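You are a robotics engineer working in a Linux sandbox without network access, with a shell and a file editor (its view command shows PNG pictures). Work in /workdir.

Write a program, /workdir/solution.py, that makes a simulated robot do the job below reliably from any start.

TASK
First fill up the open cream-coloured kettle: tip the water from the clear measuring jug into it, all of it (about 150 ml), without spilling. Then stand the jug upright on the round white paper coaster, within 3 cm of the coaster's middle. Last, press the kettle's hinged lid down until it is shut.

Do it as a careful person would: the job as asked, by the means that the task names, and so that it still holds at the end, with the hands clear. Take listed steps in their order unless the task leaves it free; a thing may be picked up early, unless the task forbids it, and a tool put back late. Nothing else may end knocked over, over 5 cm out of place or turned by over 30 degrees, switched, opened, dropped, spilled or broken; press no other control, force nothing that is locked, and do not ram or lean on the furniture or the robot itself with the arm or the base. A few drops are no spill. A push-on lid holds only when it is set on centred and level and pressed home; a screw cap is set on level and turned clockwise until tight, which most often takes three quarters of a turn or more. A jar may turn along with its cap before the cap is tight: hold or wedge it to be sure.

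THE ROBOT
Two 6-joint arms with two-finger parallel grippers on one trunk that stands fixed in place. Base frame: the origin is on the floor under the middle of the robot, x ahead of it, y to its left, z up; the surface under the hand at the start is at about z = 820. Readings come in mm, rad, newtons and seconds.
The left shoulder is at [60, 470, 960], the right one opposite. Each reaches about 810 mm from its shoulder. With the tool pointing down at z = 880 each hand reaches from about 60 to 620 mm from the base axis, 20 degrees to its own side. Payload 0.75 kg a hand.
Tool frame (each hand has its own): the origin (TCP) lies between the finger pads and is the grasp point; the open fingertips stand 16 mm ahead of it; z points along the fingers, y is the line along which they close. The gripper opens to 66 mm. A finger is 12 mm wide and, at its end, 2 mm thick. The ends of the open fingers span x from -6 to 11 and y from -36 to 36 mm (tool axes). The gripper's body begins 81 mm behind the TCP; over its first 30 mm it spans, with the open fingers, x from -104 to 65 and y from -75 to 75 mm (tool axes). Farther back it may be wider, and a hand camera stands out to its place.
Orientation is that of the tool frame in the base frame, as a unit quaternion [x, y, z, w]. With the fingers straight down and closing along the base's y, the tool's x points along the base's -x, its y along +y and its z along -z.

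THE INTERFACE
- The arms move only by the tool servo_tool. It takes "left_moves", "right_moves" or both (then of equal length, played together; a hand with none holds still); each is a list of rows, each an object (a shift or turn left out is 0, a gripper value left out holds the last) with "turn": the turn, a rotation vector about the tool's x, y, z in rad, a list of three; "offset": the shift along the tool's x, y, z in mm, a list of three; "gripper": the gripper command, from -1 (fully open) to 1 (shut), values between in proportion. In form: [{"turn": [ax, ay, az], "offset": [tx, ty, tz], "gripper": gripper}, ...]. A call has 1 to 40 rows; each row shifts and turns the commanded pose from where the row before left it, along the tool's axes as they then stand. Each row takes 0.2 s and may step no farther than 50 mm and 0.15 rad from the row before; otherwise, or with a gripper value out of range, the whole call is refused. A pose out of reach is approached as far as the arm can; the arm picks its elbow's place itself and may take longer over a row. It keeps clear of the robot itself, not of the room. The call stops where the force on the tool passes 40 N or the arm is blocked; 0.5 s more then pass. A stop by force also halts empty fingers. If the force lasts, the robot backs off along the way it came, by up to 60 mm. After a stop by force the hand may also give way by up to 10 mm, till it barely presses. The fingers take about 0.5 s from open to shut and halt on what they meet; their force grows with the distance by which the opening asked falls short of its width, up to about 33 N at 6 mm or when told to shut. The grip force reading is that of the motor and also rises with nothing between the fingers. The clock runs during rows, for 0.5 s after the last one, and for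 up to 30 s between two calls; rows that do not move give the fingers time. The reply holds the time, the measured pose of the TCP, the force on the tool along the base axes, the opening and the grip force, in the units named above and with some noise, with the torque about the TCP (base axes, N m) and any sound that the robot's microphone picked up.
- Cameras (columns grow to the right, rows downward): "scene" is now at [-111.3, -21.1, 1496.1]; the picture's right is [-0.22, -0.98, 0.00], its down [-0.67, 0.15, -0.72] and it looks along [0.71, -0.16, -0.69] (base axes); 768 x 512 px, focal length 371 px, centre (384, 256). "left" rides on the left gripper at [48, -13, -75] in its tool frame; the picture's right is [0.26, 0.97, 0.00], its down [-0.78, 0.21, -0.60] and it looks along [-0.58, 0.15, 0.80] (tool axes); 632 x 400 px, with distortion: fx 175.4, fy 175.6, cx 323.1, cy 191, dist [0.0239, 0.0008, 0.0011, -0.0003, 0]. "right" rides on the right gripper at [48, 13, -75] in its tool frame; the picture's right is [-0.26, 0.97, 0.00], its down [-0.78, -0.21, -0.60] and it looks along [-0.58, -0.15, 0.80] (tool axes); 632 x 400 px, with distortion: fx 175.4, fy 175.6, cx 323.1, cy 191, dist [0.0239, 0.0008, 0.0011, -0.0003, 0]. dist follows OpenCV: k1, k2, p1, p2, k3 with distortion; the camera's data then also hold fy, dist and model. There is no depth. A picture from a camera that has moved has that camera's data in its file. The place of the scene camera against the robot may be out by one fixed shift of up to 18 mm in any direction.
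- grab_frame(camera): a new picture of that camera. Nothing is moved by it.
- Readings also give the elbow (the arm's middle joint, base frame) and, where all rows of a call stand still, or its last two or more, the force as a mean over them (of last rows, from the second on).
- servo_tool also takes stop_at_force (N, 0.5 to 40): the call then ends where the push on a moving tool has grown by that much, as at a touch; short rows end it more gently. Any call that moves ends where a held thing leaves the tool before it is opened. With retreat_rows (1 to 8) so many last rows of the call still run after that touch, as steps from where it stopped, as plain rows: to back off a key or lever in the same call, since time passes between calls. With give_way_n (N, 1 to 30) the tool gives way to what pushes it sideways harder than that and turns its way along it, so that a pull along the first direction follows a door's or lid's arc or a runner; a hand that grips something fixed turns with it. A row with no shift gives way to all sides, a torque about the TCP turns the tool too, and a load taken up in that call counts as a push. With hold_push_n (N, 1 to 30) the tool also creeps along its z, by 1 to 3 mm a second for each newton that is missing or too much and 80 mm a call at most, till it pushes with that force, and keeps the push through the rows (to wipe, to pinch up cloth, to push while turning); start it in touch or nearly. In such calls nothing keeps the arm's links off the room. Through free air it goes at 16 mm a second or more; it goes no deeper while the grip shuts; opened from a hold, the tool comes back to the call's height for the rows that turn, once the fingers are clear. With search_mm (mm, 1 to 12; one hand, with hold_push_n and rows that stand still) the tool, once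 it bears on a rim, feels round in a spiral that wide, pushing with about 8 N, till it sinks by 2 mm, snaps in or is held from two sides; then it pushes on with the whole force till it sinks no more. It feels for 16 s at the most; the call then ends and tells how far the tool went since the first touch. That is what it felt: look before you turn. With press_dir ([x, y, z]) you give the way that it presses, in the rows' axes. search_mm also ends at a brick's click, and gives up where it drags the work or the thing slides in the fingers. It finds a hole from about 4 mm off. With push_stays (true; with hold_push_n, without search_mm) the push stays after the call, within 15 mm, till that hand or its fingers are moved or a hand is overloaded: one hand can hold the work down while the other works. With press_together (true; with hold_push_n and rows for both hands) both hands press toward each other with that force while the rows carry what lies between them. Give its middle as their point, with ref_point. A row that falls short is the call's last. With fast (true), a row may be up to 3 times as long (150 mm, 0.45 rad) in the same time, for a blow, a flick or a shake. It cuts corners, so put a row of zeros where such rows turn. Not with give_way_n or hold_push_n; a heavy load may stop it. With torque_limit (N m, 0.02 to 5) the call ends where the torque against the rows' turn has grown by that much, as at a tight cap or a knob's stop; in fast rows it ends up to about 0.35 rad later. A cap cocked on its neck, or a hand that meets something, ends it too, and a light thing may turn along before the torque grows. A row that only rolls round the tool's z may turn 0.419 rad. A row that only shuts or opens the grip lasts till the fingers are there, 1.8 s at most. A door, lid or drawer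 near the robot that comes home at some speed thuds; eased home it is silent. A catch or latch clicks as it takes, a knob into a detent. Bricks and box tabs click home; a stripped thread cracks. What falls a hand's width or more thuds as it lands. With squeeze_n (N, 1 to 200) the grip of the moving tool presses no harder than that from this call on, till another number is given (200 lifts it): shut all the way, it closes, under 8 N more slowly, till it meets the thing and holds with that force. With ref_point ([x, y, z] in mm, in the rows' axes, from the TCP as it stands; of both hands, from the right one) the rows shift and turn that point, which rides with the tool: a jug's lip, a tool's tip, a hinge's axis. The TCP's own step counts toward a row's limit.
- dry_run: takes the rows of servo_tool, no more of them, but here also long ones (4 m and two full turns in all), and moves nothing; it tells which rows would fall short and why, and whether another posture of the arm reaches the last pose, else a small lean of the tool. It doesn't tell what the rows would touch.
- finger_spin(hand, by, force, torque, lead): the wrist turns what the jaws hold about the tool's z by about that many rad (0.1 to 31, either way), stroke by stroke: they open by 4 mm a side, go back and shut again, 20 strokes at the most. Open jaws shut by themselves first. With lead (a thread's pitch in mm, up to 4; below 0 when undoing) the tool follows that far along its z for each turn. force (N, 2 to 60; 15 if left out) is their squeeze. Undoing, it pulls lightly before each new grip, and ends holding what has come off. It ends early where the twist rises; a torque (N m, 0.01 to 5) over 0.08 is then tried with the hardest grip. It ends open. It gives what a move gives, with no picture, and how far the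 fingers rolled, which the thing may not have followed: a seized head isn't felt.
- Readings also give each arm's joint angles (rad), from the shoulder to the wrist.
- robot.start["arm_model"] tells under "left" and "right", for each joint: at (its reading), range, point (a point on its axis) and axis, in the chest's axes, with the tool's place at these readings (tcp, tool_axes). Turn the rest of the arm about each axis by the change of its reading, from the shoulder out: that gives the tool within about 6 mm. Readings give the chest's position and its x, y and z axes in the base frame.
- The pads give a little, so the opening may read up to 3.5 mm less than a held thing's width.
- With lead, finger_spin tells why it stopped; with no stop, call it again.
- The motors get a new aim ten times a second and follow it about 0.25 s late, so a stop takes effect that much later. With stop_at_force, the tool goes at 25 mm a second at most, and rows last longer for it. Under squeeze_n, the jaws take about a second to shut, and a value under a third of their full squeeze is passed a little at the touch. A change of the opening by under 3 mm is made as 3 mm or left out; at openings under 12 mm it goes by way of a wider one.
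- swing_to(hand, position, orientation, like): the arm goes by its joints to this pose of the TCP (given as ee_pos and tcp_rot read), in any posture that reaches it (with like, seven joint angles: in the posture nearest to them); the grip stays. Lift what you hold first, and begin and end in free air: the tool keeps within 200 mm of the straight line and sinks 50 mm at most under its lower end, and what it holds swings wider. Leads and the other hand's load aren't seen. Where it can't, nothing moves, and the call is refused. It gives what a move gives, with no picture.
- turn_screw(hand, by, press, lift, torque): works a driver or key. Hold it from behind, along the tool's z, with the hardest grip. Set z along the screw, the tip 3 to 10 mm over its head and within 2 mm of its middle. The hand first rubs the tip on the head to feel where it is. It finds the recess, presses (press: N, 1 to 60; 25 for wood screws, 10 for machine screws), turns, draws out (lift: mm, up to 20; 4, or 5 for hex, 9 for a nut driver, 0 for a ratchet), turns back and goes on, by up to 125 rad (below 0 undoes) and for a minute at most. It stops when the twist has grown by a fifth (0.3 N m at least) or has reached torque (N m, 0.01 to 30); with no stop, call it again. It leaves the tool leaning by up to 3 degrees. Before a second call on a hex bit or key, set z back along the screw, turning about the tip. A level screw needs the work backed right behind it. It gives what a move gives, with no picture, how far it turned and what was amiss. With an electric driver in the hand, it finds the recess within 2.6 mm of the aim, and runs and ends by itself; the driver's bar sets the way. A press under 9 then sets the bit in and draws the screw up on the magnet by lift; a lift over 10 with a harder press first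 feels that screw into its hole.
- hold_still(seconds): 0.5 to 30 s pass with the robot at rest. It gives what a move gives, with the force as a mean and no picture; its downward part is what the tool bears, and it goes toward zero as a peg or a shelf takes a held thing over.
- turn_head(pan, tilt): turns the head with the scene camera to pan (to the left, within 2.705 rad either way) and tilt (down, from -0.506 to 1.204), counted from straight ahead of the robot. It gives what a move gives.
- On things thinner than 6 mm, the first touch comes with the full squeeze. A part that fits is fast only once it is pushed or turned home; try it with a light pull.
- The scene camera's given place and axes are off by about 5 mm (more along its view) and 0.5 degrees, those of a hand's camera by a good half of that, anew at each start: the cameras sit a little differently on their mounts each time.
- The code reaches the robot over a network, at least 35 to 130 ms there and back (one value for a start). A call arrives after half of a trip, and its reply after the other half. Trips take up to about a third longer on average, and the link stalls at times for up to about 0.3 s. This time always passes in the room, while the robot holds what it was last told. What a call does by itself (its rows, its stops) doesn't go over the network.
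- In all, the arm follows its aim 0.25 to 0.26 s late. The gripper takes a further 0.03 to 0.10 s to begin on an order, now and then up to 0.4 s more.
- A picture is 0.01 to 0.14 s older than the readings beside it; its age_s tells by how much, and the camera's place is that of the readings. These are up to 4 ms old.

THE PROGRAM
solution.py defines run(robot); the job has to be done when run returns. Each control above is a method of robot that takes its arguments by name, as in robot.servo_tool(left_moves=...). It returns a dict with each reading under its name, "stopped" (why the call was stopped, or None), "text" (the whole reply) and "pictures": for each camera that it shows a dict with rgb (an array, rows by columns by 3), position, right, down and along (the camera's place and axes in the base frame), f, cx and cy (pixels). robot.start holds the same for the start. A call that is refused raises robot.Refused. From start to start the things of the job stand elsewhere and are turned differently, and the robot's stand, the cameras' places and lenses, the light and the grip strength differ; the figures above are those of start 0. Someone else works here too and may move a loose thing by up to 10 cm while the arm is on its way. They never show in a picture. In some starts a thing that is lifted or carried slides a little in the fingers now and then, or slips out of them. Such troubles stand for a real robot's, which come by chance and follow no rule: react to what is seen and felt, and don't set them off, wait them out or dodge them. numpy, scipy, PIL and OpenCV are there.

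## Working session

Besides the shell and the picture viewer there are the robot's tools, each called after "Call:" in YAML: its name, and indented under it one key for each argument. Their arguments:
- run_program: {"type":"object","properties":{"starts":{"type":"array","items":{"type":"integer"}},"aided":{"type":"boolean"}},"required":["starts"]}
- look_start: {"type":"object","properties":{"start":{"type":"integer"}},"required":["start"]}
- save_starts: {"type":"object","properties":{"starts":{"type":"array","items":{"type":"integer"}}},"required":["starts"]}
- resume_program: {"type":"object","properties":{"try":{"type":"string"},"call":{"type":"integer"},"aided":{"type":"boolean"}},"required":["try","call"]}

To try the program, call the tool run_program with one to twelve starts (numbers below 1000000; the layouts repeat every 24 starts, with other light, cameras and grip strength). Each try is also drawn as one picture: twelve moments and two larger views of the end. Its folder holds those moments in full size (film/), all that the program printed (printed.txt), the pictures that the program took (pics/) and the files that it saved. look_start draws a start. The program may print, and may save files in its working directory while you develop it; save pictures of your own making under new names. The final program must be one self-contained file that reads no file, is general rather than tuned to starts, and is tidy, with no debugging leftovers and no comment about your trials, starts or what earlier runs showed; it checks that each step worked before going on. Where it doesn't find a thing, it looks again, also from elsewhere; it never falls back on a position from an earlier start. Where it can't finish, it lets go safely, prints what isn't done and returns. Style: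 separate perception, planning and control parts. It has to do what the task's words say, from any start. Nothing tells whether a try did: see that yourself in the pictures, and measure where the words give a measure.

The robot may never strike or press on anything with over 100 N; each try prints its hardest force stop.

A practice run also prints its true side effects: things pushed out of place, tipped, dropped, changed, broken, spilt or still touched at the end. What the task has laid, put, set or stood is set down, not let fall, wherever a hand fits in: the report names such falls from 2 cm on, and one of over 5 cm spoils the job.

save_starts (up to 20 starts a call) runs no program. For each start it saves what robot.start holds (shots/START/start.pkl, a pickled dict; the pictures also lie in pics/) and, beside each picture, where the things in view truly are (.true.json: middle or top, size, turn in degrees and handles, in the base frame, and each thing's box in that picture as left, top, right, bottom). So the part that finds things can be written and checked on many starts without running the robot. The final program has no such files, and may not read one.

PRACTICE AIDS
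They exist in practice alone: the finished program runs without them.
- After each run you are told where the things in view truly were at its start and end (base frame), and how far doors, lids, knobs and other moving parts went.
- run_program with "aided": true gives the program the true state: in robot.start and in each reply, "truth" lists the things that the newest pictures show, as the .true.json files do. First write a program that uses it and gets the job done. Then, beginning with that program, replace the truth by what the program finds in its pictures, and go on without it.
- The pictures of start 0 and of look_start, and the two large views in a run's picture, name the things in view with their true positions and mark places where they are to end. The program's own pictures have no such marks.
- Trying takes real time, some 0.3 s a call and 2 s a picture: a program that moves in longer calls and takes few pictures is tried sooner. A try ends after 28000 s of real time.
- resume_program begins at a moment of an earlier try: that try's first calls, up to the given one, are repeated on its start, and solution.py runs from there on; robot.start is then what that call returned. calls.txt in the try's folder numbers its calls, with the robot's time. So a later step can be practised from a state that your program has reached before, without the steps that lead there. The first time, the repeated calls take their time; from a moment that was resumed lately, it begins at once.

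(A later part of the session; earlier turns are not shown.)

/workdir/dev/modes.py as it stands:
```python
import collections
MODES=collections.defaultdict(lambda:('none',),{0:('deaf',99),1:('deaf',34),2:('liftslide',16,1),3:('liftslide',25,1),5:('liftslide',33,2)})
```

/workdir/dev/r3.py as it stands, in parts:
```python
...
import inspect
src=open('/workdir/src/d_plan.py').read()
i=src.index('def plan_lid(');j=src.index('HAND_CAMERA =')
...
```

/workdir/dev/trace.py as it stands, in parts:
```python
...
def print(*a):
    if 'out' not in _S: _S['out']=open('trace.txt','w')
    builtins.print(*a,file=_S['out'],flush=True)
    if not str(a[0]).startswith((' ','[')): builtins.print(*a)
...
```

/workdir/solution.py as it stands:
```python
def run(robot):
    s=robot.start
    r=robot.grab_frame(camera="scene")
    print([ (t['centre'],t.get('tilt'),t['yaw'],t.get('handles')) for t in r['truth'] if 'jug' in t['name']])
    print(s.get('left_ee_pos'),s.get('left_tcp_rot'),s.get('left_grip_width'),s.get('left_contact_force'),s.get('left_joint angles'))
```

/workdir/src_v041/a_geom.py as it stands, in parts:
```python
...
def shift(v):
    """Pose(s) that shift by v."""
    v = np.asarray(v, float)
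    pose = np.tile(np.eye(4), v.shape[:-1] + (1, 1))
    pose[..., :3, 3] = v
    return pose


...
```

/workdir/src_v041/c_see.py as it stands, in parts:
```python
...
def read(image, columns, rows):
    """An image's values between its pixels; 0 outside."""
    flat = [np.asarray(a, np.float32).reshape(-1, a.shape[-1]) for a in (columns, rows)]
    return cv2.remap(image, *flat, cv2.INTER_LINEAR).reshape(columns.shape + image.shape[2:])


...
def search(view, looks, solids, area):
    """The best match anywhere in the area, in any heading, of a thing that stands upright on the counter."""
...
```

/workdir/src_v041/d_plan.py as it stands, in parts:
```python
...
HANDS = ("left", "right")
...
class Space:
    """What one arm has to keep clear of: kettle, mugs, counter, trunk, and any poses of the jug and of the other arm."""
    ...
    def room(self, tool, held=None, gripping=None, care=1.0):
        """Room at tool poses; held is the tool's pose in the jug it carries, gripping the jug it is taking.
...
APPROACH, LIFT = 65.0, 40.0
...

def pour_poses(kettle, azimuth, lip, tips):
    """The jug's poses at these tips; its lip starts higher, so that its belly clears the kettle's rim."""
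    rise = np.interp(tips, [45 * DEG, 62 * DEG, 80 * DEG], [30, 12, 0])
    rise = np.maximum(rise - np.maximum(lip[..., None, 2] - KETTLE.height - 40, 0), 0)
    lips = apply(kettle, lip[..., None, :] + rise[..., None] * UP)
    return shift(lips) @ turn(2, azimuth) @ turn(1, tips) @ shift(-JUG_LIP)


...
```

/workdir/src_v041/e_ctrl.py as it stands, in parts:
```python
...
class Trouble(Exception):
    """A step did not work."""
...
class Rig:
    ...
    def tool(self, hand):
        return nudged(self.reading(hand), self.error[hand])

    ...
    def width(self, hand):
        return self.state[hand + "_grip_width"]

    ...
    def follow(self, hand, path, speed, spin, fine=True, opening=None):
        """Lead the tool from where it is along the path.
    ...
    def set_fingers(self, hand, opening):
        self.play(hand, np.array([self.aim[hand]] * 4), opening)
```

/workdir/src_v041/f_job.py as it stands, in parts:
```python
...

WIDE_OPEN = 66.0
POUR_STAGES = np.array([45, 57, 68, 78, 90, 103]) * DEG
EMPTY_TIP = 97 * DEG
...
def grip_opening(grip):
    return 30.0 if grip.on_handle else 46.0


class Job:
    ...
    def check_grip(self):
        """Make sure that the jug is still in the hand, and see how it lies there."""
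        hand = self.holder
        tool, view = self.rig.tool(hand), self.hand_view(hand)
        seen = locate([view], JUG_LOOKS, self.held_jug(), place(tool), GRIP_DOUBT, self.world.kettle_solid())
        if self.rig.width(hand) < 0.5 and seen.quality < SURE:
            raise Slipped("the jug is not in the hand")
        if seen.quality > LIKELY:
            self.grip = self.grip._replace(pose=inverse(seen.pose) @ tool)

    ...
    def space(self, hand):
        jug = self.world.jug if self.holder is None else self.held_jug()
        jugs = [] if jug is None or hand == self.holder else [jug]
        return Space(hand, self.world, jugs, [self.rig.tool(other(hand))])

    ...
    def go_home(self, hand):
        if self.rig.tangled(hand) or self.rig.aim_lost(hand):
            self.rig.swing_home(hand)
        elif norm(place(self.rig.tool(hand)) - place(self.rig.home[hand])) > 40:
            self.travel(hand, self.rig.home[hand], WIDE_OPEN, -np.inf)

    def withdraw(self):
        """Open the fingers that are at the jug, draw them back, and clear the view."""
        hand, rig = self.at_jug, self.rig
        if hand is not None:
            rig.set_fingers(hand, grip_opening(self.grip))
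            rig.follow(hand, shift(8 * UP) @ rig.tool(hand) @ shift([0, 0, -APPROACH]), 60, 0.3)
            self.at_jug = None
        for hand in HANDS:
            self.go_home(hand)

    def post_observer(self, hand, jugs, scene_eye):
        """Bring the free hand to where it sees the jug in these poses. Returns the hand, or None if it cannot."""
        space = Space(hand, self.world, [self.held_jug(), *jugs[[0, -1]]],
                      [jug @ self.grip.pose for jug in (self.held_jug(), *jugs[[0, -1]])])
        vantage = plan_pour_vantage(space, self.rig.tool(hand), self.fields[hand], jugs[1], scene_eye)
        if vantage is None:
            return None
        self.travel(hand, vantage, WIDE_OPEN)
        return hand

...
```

Call:
resume_program:
  try: "042_start373"
  call: 26
  aided: true

```text
start 373: the program ran to its end; ended at 47 s after 1 calls; force stops 0; side effects: jug is still touched; something was spilt; picture: runs/043_start373/film.png
truly, at the start (base frame, mm): measuring jug middle [447.0, 196.0, 892.0], turned -90.0 degrees; kettle middle [473.0, -65.0, 918.0], turned 98.0 degrees; kettle lid middle [469.0, -43.0, 1076.0], turned to 81.8 degrees (shut 0.0, open 82.0); cleaning cloth middle [497.0, 448.0, 823.0], its own corners [[387.0, 563.0, 823.0], [381.0, 345.0, 823.0], [601.0, 338.0, 823.0], [607.0, 556.0, 823.0]], 100% lying open; make-up mirror arm middle [582.0, 732.0, 1380.0], turned to 60.0 degrees (shut 0.0, open 60.0)
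truly, at the end (base frame, mm): measuring jug middle [417.0, 192.0, 901.0], turned -61.0 degrees; kettle middle [473.0, -65.0, 918.0], turned 98.0 degrees; right coaster top [611.0, 250.0, 820.0], turned -111.0 degrees; kettle lid middle [469.0, -43.0, 1076.0], turned to 81.8 degrees (shut 0.0, open 82.0); kettle switch middle [565.0, -28.0, 842.0], turned to 0.0 degrees (shut 0.0, open 14.0); paper coaster middle [611.0, 250.0, 820.0], turned -132.0 degrees; cleaning cloth middle [497.0, 448.0, 823.0], its own corners [[387.0, 563.0, 823.0], [381.0, 345.0, 823.0], [601.0, 338.0, 823.0], [607.0, 556.0, 823.0]], 100% lying open; mug middle [820.0, 182.0, 867.0], turned -90.0 degrees; sponge middle [839.0, -19.0, 838.0]; top linen drawer middle [562.0, 440.0, 642.0], slid to 0.0 (shut 0.0, open 360.0)
truly, parts that move: kettle lid turns from 0 (shut) to 82 (open) degrees: 81.8 at the start, 81.8 to 81.8 on the way, 81.8 at the end; make-up mirror arm turns from 0 (shut) to 60 (open) degrees: 60 at the start, 60 to 60 on the way, 60 at the end; kettle switch turns from 0 (shut) to 14 (open) degrees: 0 at the start, 0 to 0 on the way, 0 at the end; top linen drawer slides from 0 (shut) to 360 (open) mm: 0 at the start, 0 to 0 on the way, 0 at the end
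[([417.0, 192.0, 901.0], 11, -61.0, [[457.0, 123.0, 914.0]])]
[467.8, 136.2, 933.9] [-0.205, 0.73, 0.158, 0.632] 5.8 [1.8, -4.0, 6.1] [1.07, 0.75, 0.0, 1.44, -1.436, 1.497, 2.217]
```

Call:
resume_program:
  try: "042_start373"
  call: 27
  aided: true

```text
start 373: the program ran to its end; ended at 50 s after 1 calls; force stops 0; side effects: jug is still touched; something was spilt; picture: runs/044_start373/film.png
truly, at the start (base frame, mm): measuring jug middle [447.0, 196.0, 892.0], turned -90.0 degrees; kettle middle [473.0, -65.0, 918.0], turned 98.0 degrees; kettle lid middle [469.0, -43.0, 1076.0], turned to 81.8 degrees (shut 0.0, open 82.0); cleaning cloth middle [497.0, 448.0, 823.0], its own corners [[387.0, 563.0, 823.0], [381.0, 345.0, 823.0], [601.0, 338.0, 823.0], [607.0, 556.0, 823.0]], 100% lying open; make-up mirror arm middle [582.0, 732.0, 1380.0], turned to 60.0 degrees (shut 0.0, open 60.0)
truly, at the end (base frame, mm): measuring jug middle [415.0, 190.0, 896.0], turned -55.0 degrees; kettle middle [473.0, -65.0, 918.0], turned 98.0 degrees; kettle lid middle [469.0, -43.0, 1076.0], turned to 81.8 degrees (shut 0.0, open 82.0); kettle switch middle [565.0, -28.0, 842.0], turned to 0.0 degrees (shut 0.0, open 14.0); paper coaster middle [611.0, 250.0, 820.0], turned -132.0 degrees; cleaning cloth middle [497.0, 448.0, 823.0], its own corners [[387.0, 563.0, 823.0], [381.0, 345.0, 823.0], [601.0, 338.0, 823.0], [607.0, 556.0, 823.0]], 100% lying open; mug middle [820.0, 182.0, 867.0], turned -90.0 degrees; sponge middle [839.0, -19.0, 838.0]; top linen drawer middle [562.0, 440.0, 642.0], slid to 0.0 (shut 0.0, open 360.0)
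truly, parts that move: kettle lid turns from 0 (shut) to 82 (open) degrees: 81.8 at the start, 81.8 to 81.8 on the way, 81.8 at the end; make-up mirror arm turns from 0 (shut) to 60 (open) degrees: 60 at the start, 60 to 60 on the way, 60 at the end; kettle switch turns from 0 (shut) to 14 (open) degrees: 0 at the start, 0 to 0 on the way, 0 at the end; top linen drawer slides from 0 (shut) to 360 (open) mm: 0 at the start, 0 to 0 on the way, 0 at the end
[([415.0, 190.0, 896.0], 3, -55.0, [[460.0, 124.0, 907.0]])]
[467.5, 135.8, 933.9] [-0.205, 0.73, 0.158, 0.632] 29.4 [0.9, 1.7, 0.8] [1.072, 0.752, 0.0, 1.442, -1.436, 1.497, 2.217]
```

Call:
resume_program:
  try: "042_start373"
  call: 28
  aided: true

```text
start 373: the program ran to its end; ended at 52 s after 1 calls; force stops 0; side effects: jug is still touched; something was spilt; picture: runs/045_start373/film.png
truly, at the start (base frame, mm): measuring jug middle [447.0, 196.0, 892.0], turned -90.0 degrees; kettle middle [473.0, -65.0, 918.0], turned 98.0 degrees; kettle lid middle [469.0, -43.0, 1076.0], turned to 81.8 degrees (shut 0.0, open 82.0); cleaning cloth middle [497.0, 448.0, 823.0], its own corners [[387.0, 563.0, 823.0], [381.0, 345.0, 823.0], [601.0, 338.0, 823.0], [607.0, 556.0, 823.0]], 100% lying open; make-up mirror arm middle [582.0, 732.0, 1380.0], turned to 60.0 degrees (shut 0.0, open 60.0)
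truly, at the end (base frame, mm): measuring jug middle [396.0, 172.0, 896.0], turned -75.0 degrees; kettle middle [473.0, -65.0, 918.0], turned 98.0 degrees; right coaster top [611.0, 250.0, 820.0], turned -111.0 degrees; kettle lid middle [469.0, -43.0, 1076.0], turned to 81.8 degrees (shut 0.0, open 82.0); kettle switch middle [565.0, -28.0, 842.0], turned to 0.0 degrees (shut 0.0, open 14.0); paper coaster middle [611.0, 250.0, 820.0], turned -132.0 degrees; cleaning cloth middle [497.0, 448.0, 823.0], its own corners [[387.0, 563.0, 823.0], [381.0, 345.0, 823.0], [601.0, 338.0, 823.0], [607.0, 556.0, 823.0]], 100% lying open; mug middle [820.0, 182.0, 867.0], turned -90.0 degrees
truly, parts that move: kettle lid turns from 0 (shut) to 82 (open) degrees: 81.8 at the start, 81.8 to 81.8 on the way, 81.8 at the end; make-up mirror arm turns from 0 (shut) to 60 (open) degrees: 60 at the start, 60 to 60 on the way, 60 at the end; kettle switch turns from 0 (shut) to 14 (open) degrees: 0 at the start, 0 to 0 on the way, 0 at the end; top linen drawer slides from 0 (shut) to 360 (open) mm: 0 at the start, 0 to 0 on the way, 0 at the end
[([396.0, 172.0, 896.0], 4, -75.0, [[416.0, 95.0, 908.0]])]
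[412.0, 109.6, 944.2] [-0.202, 0.733, 0.162, 0.629] 29.8 [1.7, 3.5, -9.1] [1.196, 0.73, 0.0, 1.436, -1.36, 1.6, 2.199]
```

```bash
cd /workdir; python3 - <<'EOF'
p='src/d_plan.py'; s=open(p).read()
s=s.replace('''def pour_poses(kettle''','''def plan_way_out(space, tool, grip):
    """Two poses by which open fingers leave the jug. They first sink, or the handle's arch may catch on one of them."""
    sinks = np.array([18, 12, 6, 0] if grip.on_handle else [0])
    ways = shift(-sinks[:, None, None] * UP) @ tool @ shift(vec(0, 0, [0, -APPROACH]))
    return ways[(np.minimum(space.room(ways).min(-1), 0.4) + sinks / 60).argmax()]


def pour_poses(kettle''',1)
open(p,'w').write(s)
p='src/f_job.py'; s=open(p).read()
a=s.index("    def withdraw(self):"); b=s.index("    def post_observer(")
s=s[:a]+'''    def free_fingers(self, hand):
        """Open the fingers and draw them back from the jug; shutting them again tells whether it has stayed behind."""
        rig = self.rig
        for _ in range(3):
            rig.set_fingers(hand, grip_opening(self.grip))
            for pose in plan_way_out(Space(hand, self.world), rig.tool(hand), self.grip):
                rig.follow(hand, pose, 50, 0.3)
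            rig.set_fingers(hand, 0)
            if rig.width(hand) < SHUT:
                return
        raise Trouble("the fingers do not come free of the jug")

    def withdraw(self):
        """Take the hands away from the jug and out of the view."""
        if self.at_jug is not None:
            self.free_fingers(self.at_jug)
            self.at_jug = None
        for hand in HANDS:
            self.go_home(hand)

'''+s[b:]
s=s.replace("WIDE_OPEN = 66.0\n","WIDE_OPEN, SHUT = 66.0, 0.5\n")
s=s.replace("if self.rig.width(hand) < 0.5 and","if self.rig.width(hand) < SHUT and")
open(p,'w').write(s)
EOF
grep -n "WIDE_OPEN" src/f_job.py; python3 - <<'EOF'
import glob,re,collections,numpy as np
# true lean and sinking of the jug by dip of the grip, from aided traces
rows=collections.defaultdict(list); shut=[]
for f in sorted(glob.glob('/workdir/runs/0[1-4]*/trace.txt')):
    cur=None
    for l in open(f):
        m=re.search(r'take (left|right) g\[(\d+)\]',l)
        if m: cur=dict(g=int(m[2]),t=[],w=[],f=f.split('/')[-2]); rows[cur['g']%4 if cur['g']<16 else 9].append(cur); continue
        if re.search(r'\] (pour|withdraw|touch_down)',l): cur=None
        if cur is not None:
            m=re.search(r'TRUE jug-belief .* z (\S+) tilt (\S+)',l)
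            if m: cur['t'].append(float(m[2]))
            m=re.search(r'grip \[.*w (\S+)',l)
            if m: cur['w'].append(float(m[1]))
        m=re.search(r'follow .* w (\S+)',l)
        if m and float(m[1])<3: shut.append(float(m[1]))
for k in sorted(rows):
    t=[max(r['t']) for r in rows[k] if len(r['t'])>1]; w=[r['w'][0] for r in rows[k] if r['w']]
    print('dip',{0:2,1:12,2:25,3:40,9:'rim'}[k],'n',len(rows[k]),'tilt 50/90/max',np.percentile(t,[50,90,100]) if t else None,'w',np.percentile(w,[10,50,90]).round(1) if w else None)
print('empty shut readings',collections.Counter(np.round(shut,1).tolist()).most_common(8))
EOF
```

```text
7:WIDE_OPEN, SHUT = 66.0, 0.5
32:        self.fields = {hand: field_of(hand_view(robot.start["pictures"][hand], self.rig.tool(hand), WIDE_OPEN),
87:                    self.travel(hand, vantage, WIDE_OPEN)
166:            self.travel(hand, self.rig.home[hand], WIDE_OPEN, -np.inf)
195:        self.travel(hand, vantage, WIDE_OPEN)
423:            self.travel(hand, vantage, WIDE_OPEN)
dip 2 n 22 tilt 50/90/max [2.  4.1 9. ] w [5.3 5.6 6.5]
dip 12 n 147 tilt 50/90/max [ 2.   5.5 12. ] w [5.3 5.9 7.9]
dip 25 n 7 tilt 50/90/max [4. 5. 5.] w [5.9 7.9 8.7]
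dip 40 n 6 tilt 50/90/max [4.  7.5 9. ] w [8.2 8.6 9. ]
dip rim n 9 tilt 50/90/max [1.5 3.5 4. ] w [2.5 2.9 3.3]
empty shut readings [(0.0, 606), (2.5, 16), (2.9, 14), (2.6, 10), (0.7, 9), (2.4, 7), (2.2, 7), (2.3, 4)]
```

```bash
cd /workdir && ls && cat build.sh && wc -l src/*.py && diff -r src src_v041
```

```text
build.sh
dev
m1.png
m2.png
pics
runs
shots
solution.py
src
src_v011
src_v015
src_v018
src_v021
src_v030
src_v041
start0
#!/bin/sh
cd /workdir
case "$1" in
dev) cat src/[a-z]_*.py dev/aid.py dev/trace.py > solution.py;;
inject) cat src/[a-z]_*.py dev/aid.py dev/trace.py dev/modes.py dev/inject.py > solution.py;;
*) cat src/[a-z]_*.py > solution.py;;
esac
python3 -m py_compile solution.py && rm -rf __pycache__
  126 src/a_geom.py
  100 src/b_shapes.py
  529 src/c_see.py
  533 src/d_plan.py
  183 src/e_ctrl.py
  471 src/f_job.py
 1942 total
diff -r src/d_plan.py src_v041/d_plan.py
244,250d243
< def plan_way_out(space, tool, grip):
<     """Two poses by which open fingers leave the jug. They first sink, or the handle's arch may catch on one of them."""
<     sinks = np.array([18, 12, 6, 0] if grip.on_handle else [0])
<     ways = shift(-sinks[:, None, None] * UP) @ tool @ shift(vec(0, 0, [0, -APPROACH]))
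<     return ways[(np.minimum(space.room(ways).min(-1), 0.4) + sinks / 60).argmax()]
< 
< 
diff -r src/f_job.py src_v041/f_job.py
7c7
< WIDE_OPEN, SHUT = 66.0, 0.5
---
> WIDE_OPEN = 66.0
121c121
<         if self.rig.width(hand) < SHUT and seen.quality < SURE:
---
>         if self.rig.width(hand) < 0.5 and seen.quality < SURE:
168,179d167
<     def free_fingers(self, hand):
<         """Open the fingers and draw them back from the jug; shutting them again tells whether it has stayed behind."""
<         rig = self.rig
<         for _ in range(3):
<             rig.set_fingers(hand, grip_opening(self.grip))
<             for pose in plan_way_out(Space(hand, self.world), rig.tool(hand), self.grip):
<                 rig.follow(hand, pose, 50, 0.3)
<             rig.set_fingers(hand, 0)
<             if rig.width(hand) < SHUT:
<                 return
<         raise Trouble("the fingers do not come free of the jug")
< 
181,183c169,173
<         """Take the hands away from the jug and out of the view."""
<         if self.at_jug is not None:
<             self.free_fingers(self.at_jug)
---
>         """Open the fingers that are at the jug, draw them back, and clear the view."""
>         hand, rig = self.at_jug, self.rig
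>         if hand is not None:
>             rig.set_fingers(hand, grip_opening(self.grip))
>             rig.follow(hand, shift(8 * UP) @ rig.tool(hand) @ shift([0, 0, -APPROACH]), 60, 0.3)
```

```bash
cd /workdir && cat src/f_job.py
```

```text
# ======================================================================================
# The job
# ======================================================================================

WIDE_OPEN, SHUT = 66.0, 0.5
POUR_STAGES = np.array([45, 57, 68, 78, 90, 103]) * DEG
EMPTY_TIP = 97 * DEG
ON_COASTER = (17.0, 20.0, 23.0, 26.0)       # how near the middle is near enough, the more often it has been corrected
# The fingers' gap widens toward the palm, so their opening tells how deep the handle lies in them.
SNUG_OPENING = (5.4, 8.7)
MOST_SLIDE = (10.0, 13.0, 16.0, 22.0)       # of the jug in the fingers as it is lifted, the more often it has slid
HARD_PRESS = 34.0           # newtons; at 40 the robot eases off by itself
ATTEMPTS = 12


def loosened(limits, times):
    return limits[min(times, len(limits) - 1)]


def grip_opening(grip):
    return 30.0 if grip.on_handle else 46.0


class Job:
    def __init__(self, robot):
        self.rig, self.world = Rig(robot), World()
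        self.holder = self.grip = None          # the hand that holds the jug, and how
        self.at_jug = None                      # the hand whose fingers are round the jug's handle or rim
        self.corrections, self.slides, self.lid_when_open = 0, 0, None
        self.fields = {hand: field_of(hand_view(robot.start["pictures"][hand], self.rig.tool(hand), WIDE_OPEN),
                                      self.rig.tool(hand)) for hand in HANDS}

    # ---- looking

    def held_jug(self):
        return None if self.holder is None else self.rig.tool(self.holder) @ inverse(self.grip.pose)

    def scene_view(self):
        view = View(self.rig.picture("scene"))
        for hand in HANDS:
            middles, radii = arm_balls(hand, self.rig.tool(hand))
            view.hide_balls(middles, radii + 10)
        return view

    def hand_view(self, hand):
        view = hand_view(self.rig.picture(hand), self.rig.reading(hand), self.rig.width(hand))
        view.pose = self.rig.tool(hand) @ inverse(self.rig.reading(hand)) @ view.pose
        return view

    def glance(self):
        """Look with the scene camera. Returns the view, and whether something has been moved."""
        view = self.scene_view()
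        changed = self.world.update(view, self.held_jug())
        if not self.world.all_in_view:
            raise Trouble("the jug or the kettle is out of sight")
        return view, changed

    def glance_at_kettle(self, planned_for):
        view, _ = self.glance()
        if moved(planned_for, self.world.kettle):
            raise Trouble("the kettle has been moved")
        return view

    def survey(self):
        """Find jug and kettle, turning the head where they do not show. Returns the view."""
        pan, tilt = self.rig.robot.start["head pan, tilt"]
        for aside in (None, 0.35, -0.35, 0.0):
            if aside is not None:
                self.rig.turn_head(pan + aside, tilt)
            view = self.scene_view()
            self.world.update(view, self.held_jug())
            if self.world.all_in_view:
                if self.holder is None:
                    self.world.chart_counter(view)
                return view
        raise Trouble("the upright jug or the kettle was not found")

    def look_for_coaster(self, scene_eye):
        """Where the scene camera does not show the coaster, look behind the jug and the kettle with the hands' cameras."""
        world = self.world
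        for hand, looks, thing in (("left", JUG_LOOKS, world.jug), ("right", kettle_looks(world.opening), world.kettle)):
            if world.coaster is None:
                vantage = plan_vantage_behind(self.space(hand), self.rig.tool(hand), self.fields[hand], thing, scene_eye)
                if vantage is not None:
                    self.travel(hand, vantage, WIDE_OPEN)
                    world.update_coaster(self.take_bearings(hand, looks, thing, FAR_DOUBT), world.jug)
                    self.go_home(hand)
        if world.coaster is None:
            raise Trouble("the coaster was not found")

    def correct_hand(self, hand, view, pose, seen):
        """Correct a hand and its view, in which a thing that stands at this pose was seen."""
        if seen.quality < LIKELY:
            raise Trouble(f"the {hand} hand's camera does not show what it should")
        correction = pose @ inverse(seen.pose)
        self.rig.believe(hand, correction @ self.rig.tool(hand))
        view.pose = correction @ view.pose

    def take_bearings(self, hand, looks, pose, doubt, solids=(), view=None):
        """Correct the hand's pose by how its camera shows a thing whose pose is known. Returns the corrected view."""
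        view = view or self.hand_view(hand)
        self.correct_hand(hand, view, pose, locate([view], looks, pose, place(self.rig.tool(hand)), doubt, solids))
        return view

    def check_lid_open(self, view):
        raised = lid_raised(view, self.world.kettle)
        self.lid_when_open = self.lid_when_open or raised
        if raised < min(SURE, 0.6 * self.lid_when_open):
            raise Trouble("the kettle's lid has fallen shut")

    def lid_shows_shut(self):
        return lid_raised(self.survey(), self.world.kettle) < max(0.8 * self.lid_when_open, 0.3)

    def check_grip(self):
        """Make sure that the jug is still in the hand, and see how it lies there."""
        hand = self.holder
        tool, view = self.rig.tool(hand), self.hand_view(hand)
        seen = locate([view], JUG_LOOKS, self.held_jug(), place(tool), GRIP_DOUBT, self.world.kettle_solid())
        if self.rig.width(hand) < SHUT and seen.quality < SURE:
            raise Slipped("the jug is not in the hand")
        if seen.quality > LIKELY:
            self.grip = self.grip._replace(pose=inverse(seen.pose) @ tool)

    def watch_held_jug(self, views, doubt):
        """Correct the holding hand's pose by how other cameras show the jug. Returns whether they do."""
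        jug = self.held_jug()
        seen = locate(views, JUG_LOOKS, jug, place(jug @ shift(JUG.height / 2 * UP)), doubt, self.world.kettle_solid())
        if seen.quality > LIKELY:
            self.rig.believe(self.holder, seen.pose @ self.grip.pose)
        return seen.quality > LIKELY

    def watch_pour(self, observer, kettle, observer_doubt=NUDGED_DOUBT, jug_doubt=NUDGED_DOUBT):
        """See where the jug is against the kettle: with the scene camera, and with the observing hand's if there is one."""
        rig, world = self.rig, self.world
        views = [self.glance_at_kettle(kettle)]
        if observer is not None:
            view = self.hand_view(observer)
            middles, radii = arm_balls(self.holder, rig.tool(self.holder))
            nearer = norm(middles - place(view.pose)) < norm(place(self.held_jug()) - place(view.pose)) + 30
            view.hide_balls(middles[nearer], radii[nearer] + 5)
            views.append(self.take_bearings(observer, kettle_looks(world.opening), world.kettle, observer_doubt, view=view))
        if not self.watch_held_jug(views, jug_doubt):
            raise Trouble("the jug does not show over the kettle")

    # ---- moving the empty hand

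    def space(self, hand):
        jug = self.world.jug if self.holder is None else self.held_jug()
        jugs = [] if jug is None or hand == self.holder else [jug]
        return Space(hand, self.world, jugs, [self.rig.tool(other(hand))])

    def travel(self, hand, goal, opening, least_room=0.0):
        if self.rig.miss(hand, goal) < 25:
            return
        path, room = self.space(hand).free_path(self.rig.tool(hand), goal)
        if room < least_room:
            raise Trouble(f"there is no free way for the {hand} hand")
        self.rig.follow(hand, path, 180, 0.6, False, opening)

    def go_home(self, hand):
        if self.rig.tangled(hand) or self.rig.aim_lost(hand):
            self.rig.swing_home(hand)
        elif norm(place(self.rig.tool(hand)) - place(self.rig.home[hand])) > 40:
            self.travel(hand, self.rig.home[hand], WIDE_OPEN, -np.inf)

    def free_fingers(self, hand):
        """Open the fingers and draw them back from the jug; shutting them again tells whether it has stayed behind."""
        rig = self.rig
        for _ in range(3):
            rig.set_fingers(hand, grip_opening(self.grip))
            for pose in plan_way_out(Space(hand, self.world), rig.tool(hand), self.grip):
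                rig.follow(hand, pose, 50, 0.3)
            rig.set_fingers(hand, 0)
            if rig.width(hand) < SHUT:
                return
        raise Trouble("the fingers do not come free of the jug")

    def withdraw(self):
        """Take the hands away from the jug and out of the view."""
        if self.at_jug is not None:
            self.free_fingers(self.at_jug)
            self.at_jug = None
        for hand in HANDS:
            self.go_home(hand)

    def post_observer(self, hand, jugs, scene_eye):
        """Bring the free hand to where it sees the jug in these poses. Returns the hand, or None if it cannot."""
        space = Space(hand, self.world, [self.held_jug(), *jugs[[0, -1]]],
                      [jug @ self.grip.pose for jug in (self.held_jug(), *jugs[[0, -1]])])
        vantage = plan_pour_vantage(space, self.rig.tool(hand), self.fields[hand], jugs[1], scene_eye)
        if vantage is None:
            return None
        self.travel(hand, vantage, WIDE_OPEN)
        return hand

    # ---- handling the jug

    def fetch_jug(self, plan):
        """Take the jug up as plan(world) has it, planning anew whenever a look changes what is known. Returns the Move."""
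        for _ in range(5):
            move = plan(self.world)
            if move is None:
                raise Trouble("no way to handle the jug was found")
            try:
                if self.reach_for_jug(move.hand, move.grip):
                    self.take(move.hand, move.grip)
                    return move
            except Trouble:
                self.world.failed_moves.append(move)
                raise
        raise Trouble("the things do not stay where they are")

    def reach_for_jug(self, hand, grip):
        """Bring a hand before the jug and see where it has got to. Returns whether all is as planned."""
        world = self.world
        self.go_home(other(hand))
        self.travel(hand, plan_stand_off(self.space(hand), world.jug, grip), grip_opening(grip))
        if self.glance()[1]:
            return False
        view = self.hand_view(hand)
        seen, yaw = sight_jug(view, world, place(self.rig.tool(hand)))
        world.jug = world.jug @ turn(2, yaw)
        self.correct_hand(hand, view, world.jug, seen)
        return yaw == 0

    def steer_in(self, hand, goal):
        """Lead the open fingers round the handle or rim, by the hand's camera."""
        rig, world = self.rig, self.world

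        def off_after_move_to(pose, speed):
            rig.follow(hand, pose, speed, 0.3, opening=grip_opening(self.grip))
            self.take_bearings(hand, JUG_LOOKS, world.jug, NEAR_DOUBT, world.kettle_solid())
            return np.abs(place(inverse(goal) @ rig.tool(hand)))

        for back in (75, 52, 48, 45, 42):
            aside = off_after_move_to(goal @ shift([0, 0, -back]), 60)[:2]
            if back < 60 and np.all(aside < [4.5, 3]):
                break
        if aside.max() > 8:
            raise Trouble("the fingers do not line up with the jug")
        for _ in range(3):
            if np.all(off_after_move_to(goal, 45) < [7, 5, 4]):
                break

    def take(self, hand, grip):
        """From before the jug: go in, grip, and lift."""
        rig, world = self.rig, self.world
        self.at_jug, self.grip = hand, grip
        self.steer_in(hand, world.jug @ grip.pose)
        rig.set_fingers(hand, 0)
        for _ in range(2):
            if grip.on_handle and not SNUG_OPENING[0] < rig.width(hand) < SNUG_OPENING[1]:
                better = rig.tool(hand) @ shift([0, 0, 5 if rig.width(hand) > SNUG_OPENING[0] else -5])
                rig.set_fingers(hand, grip_opening(grip))
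                rig.follow(hand, better, 45, 0.3)
                rig.set_fingers(hand, 0)
        if not 1 < rig.width(hand) < 13:
            raise Trouble("the fingers have missed their hold on the jug")
        self.holder, self.grip = hand, grip._replace(pose=inverse(world.jug) @ rig.tool(hand))
        world.jug = None
        self.check_grip()
        self.lift_off()
        self.check_grip()

    def lift_off(self):
        """Lift the jug; if it slides in the fingers, stand it down again and let go."""
        hand, rig, world = self.holder, self.rig, self.world

        def drop():
            return seen_drop(self.scene_view(), self.held_jug(), place(rig.tool(hand)), world.kettle_solid())

        tool, jug, drop_before = rig.tool(hand), self.held_jug(), drop()
        rig.reach(hand, shift(LIFT * UP) @ tool, 10)
        if drop() - drop_before > loosened(MOST_SLIDE, self.slides):
            self.slides += 1
            self.touch_down(place(tool)[2])
            self.leave_standing(jug)
            rig.set_fingers(hand, grip_opening(self.grip))
            rig.follow(hand, tool, 35, 0.3)
            raise Trouble("the jug slides in the fingers")

    def carry(self, path):
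        self.rig.follow(self.holder, path, 130, 0.45, False)
        self.check_grip()

    def touch_down(self, lowest):
        """Lower the hand, to this height at most. Returns whether the counter was felt to bear the jug."""
        hand, rig = self.holder, self.rig
        for _ in range(14):
            if place(rig.tool(hand))[2] > lowest and rig.step_down(hand, 6) < 3 and rig.lag(hand)[2] < -3:
                return True
        return False

    def leave_standing(self, jug):
        self.holder, self.world.jug = None, standing(*place(jug)[:2], heading(jug), COUNTER)

    def put(self, target):
        """Stand the held jug at the target, unless the kettle, or a coaster near the target, is moved meanwhile."""
        hand, rig, world = self.holder, self.rig, self.world
        above = shift((LIFT + 15) * UP) @ target
        if rig.miss(hand, above @ self.grip.pose) > 25:
            path, room = self.space(hand).carry_path(self.grip.pose, self.held_jug(), above)
            if room < -0.1:
                raise Trouble("there is no free way for the jug")
            self.carry(path)
        view, kettle, coaster = self.scene_view(), world.kettle, world.coaster
        world.update(view, self.held_jug())
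        coaster_matters = any(norm(place(pose) - place(target)) < 110
                              for pose in (coaster, world.coaster) if pose is not None)
        if moved(kettle, world.kettle) or (coaster_matters and moved(coaster, world.coaster)):
            return
        self.watch_held_jug([view], CARRIED_DOUBT)
        rig.reach(hand, shift(32 * UP) @ target @ self.grip.pose, 6, 2)
        self.watch_held_jug([self.scene_view()], NUDGED_DOUBT)
        rig.reach(hand, shift(24 * UP) @ target @ self.grip.pose, 10, 1)
        rig.follow(hand, shift((COUNTER + 6 - place(self.held_jug())[2]) * UP) @ rig.tool(hand), 35, 0.3)
        if not self.touch_down(place(rig.tool(hand))[2] - 48):
            raise Trouble("the jug does not come to rest")
        self.leave_standing(self.held_jug())
        self.withdraw()

    def put_aside(self):
        target = plan_hand_over(self.space(self.holder), self.grip, self.held_jug())
        if target is None:
            raise Trouble("there is no place to stand the jug")
        self.put(target)

    def pour(self, pour):
        """Tip the jug in stages, keeping its lip over the kettle's mouth. Returns whether it was tipped far enough."""
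        hand, rig, kettle = self.holder, self.rig, self.world.kettle

        def jug_at(tips):
            return pour_poses(self.world.kettle, pour.azimuth, pour.lip, np.asarray(tips))

        path, _ = way_to_pour(self.space(hand), self.grip, self.held_jug(), pour)
        last_stretch = norm(place(path) - place(path[-1])) < 60
        self.carry(path[:max(last_stretch.argmax(), 1)])
        scene_eye = place(self.glance_at_kettle(kettle).pose)
        observer = self.post_observer(other(hand), jug_at(POUR_STAGES), scene_eye)
        self.watch_pour(observer, kettle, FAR_DOUBT, CARRIED_DOUBT)
        rig.follow(hand, np.concatenate([path[last_stretch][:-1], jug_at([POUR_START]) @ self.grip.pose]), 70, 0.3)
        try:
            for tip, next_tip in zip(POUR_STAGES, POUR_STAGES[1:]):
                self.check_grip()
                self.watch_pour(observer, kettle)
                rig.follow(hand, jug_at(np.linspace(tip, next_tip, 4)[1:]) @ self.grip.pose, 40, 0.1)
            rig.wait(2)
            self.watch_pour(observer, kettle)
            return jug_angles(self.held_jug())[1] > EMPTY_TIP
        finally:
            self.tip_back(jug_at)

    def tip_back(self, jug_at):
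        """Tip the jug back with its lip over the kettle's mouth, so that it does not leave there brimming."""
        for _ in range(3):
            tips = np.linspace(jug_angles(self.held_jug())[1], POUR_START, 10)[1:]
            with suppress(Trouble):
                self.rig.follow(self.holder, jug_at(tips) @ self.grip.pose, 80, 0.4)
                return

    def press_lid(self, hand, poses):
        """Swing the lid down and press on it until its catch clicks. Returns whether it was pressed hard."""
        rig, clicks = self.rig, self.rig.clicks
        rig.follow(hand, poses[1:-1], 45, 0.3)
        self.world.opening = 0.0
        rig.follow(hand, shift(5 * UP) @ poses[-1], 35, 0.3)
        try:
            for _ in range(14):
                if rig.clicks == clicks and rig.force(hand)[2] < HARD_PRESS:
                    rig.step_down(hand, 5)
        except Trouble:
            return True
        return rig.lag(hand)[2] < -25

    # ---- the steps; each returns whether it is done, and is repeated until it is

    def fill_kettle(self):
        view = self.survey()
        if self.holder is None:
            self.check_lid_open(view)
            move = self.fetch_jug(plan_pour)
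            if move.target is not None:
                self.put(move.target)
                return False
            self.glance()
        pour = choose_pour(self.space(self.holder), self.grip, self.held_jug())
        if pour is None:
            self.world.failed_pours.append(self.holder)
            self.put_aside()
            return False
        return self.pour(pour)

    def stand_jug_on_coaster(self):
        world, view = self.world, self.survey()
        if self.holder is not None:
            target = plan_onto_coaster(self.space(self.holder), self.grip, self.held_jug())
            if target is None:
                self.put_aside()
            else:
                self.put(target)
            return False
        self.look_for_coaster(place(view.pose))
        off = norm(place(world.jug @ JUG_MIDDLE) - place(world.coaster))
        if off < loosened(ON_COASTER, self.corrections):
            return True
        self.corrections += off < COASTER_RADIUS
        self.put(self.fetch_jug(plan_to_coaster).target)
        return False

    def shut_lid(self):
        rig, world = self.rig, self.world
        world.opening = LID_OPEN
        self.survey()
        kettle, choice = world.kettle, plan_lid(world, {hand: rig.tool(hand) for hand in HANDS})
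        if choice is None:
            raise Trouble("no hand reaches the lid")
        world.tried_pushes.append(choice)
        hand, poses = choice
        vantage = plan_lid_vantage(self.space(hand), rig.tool(hand), self.fields[hand], poses[0])
        if vantage is not None:
            self.travel(hand, vantage, WIDE_OPEN)
            self.glance_at_kettle(kettle)
            self.take_bearings(hand, kettle_looks(world.opening), kettle, FAR_DOUBT)
        self.travel(hand, shift(LID_HOVER * UP) @ poses[0], 0)
        self.glance_at_kettle(kettle)
        rig.reach(hand, poses[0], 8)
        clicks = rig.clicks
        pressed_hard = self.press_lid(hand, poses)
        rig.follow(hand, shift(80 * UP) @ poses[-1], 60, 0.3, False)
        self.go_home(hand)
        return rig.clicks > clicks or (pressed_hard and self.lid_shows_shut())

    # ---- coping with trouble

    def attempt(self, step):
        """Get the hands clear, but for one that holds the jug, and try a step once."""
        try:
            if self.holder is not None:
                self.check_grip()
                self.go_home(other(self.holder))
            elif self.world.kettle is not None:
                self.withdraw()
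            return step()
        except Trouble as why:
            print("Trouble:", why)
            if isinstance(why, Slipped):
                self.holder = None
            return False

    def accomplish(self, step):
        return any(self.attempt(step) for _ in range(ATTEMPTS))

    def let_go(self):
        """Stand the jug down if it is still held."""
        if self.holder is not None:
            self.put_aside()
        return self.holder is None


def run(robot):
    job = Job(robot)
    steps = [("fill the kettle", job.fill_kettle), ("stand the jug on the coaster", job.stand_jug_on_coaster),
             ("shut the lid", job.shut_lid), ("see that the jug is still on the coaster", job.stand_jug_on_coaster)]
    for index, (name, step) in enumerate(steps):
        if not job.accomplish(step):
            job.accomplish(job.let_go)
            print("Not done:", "; ".join(name for name, _ in steps[index:]))
            return
        print("Done:", name)
```

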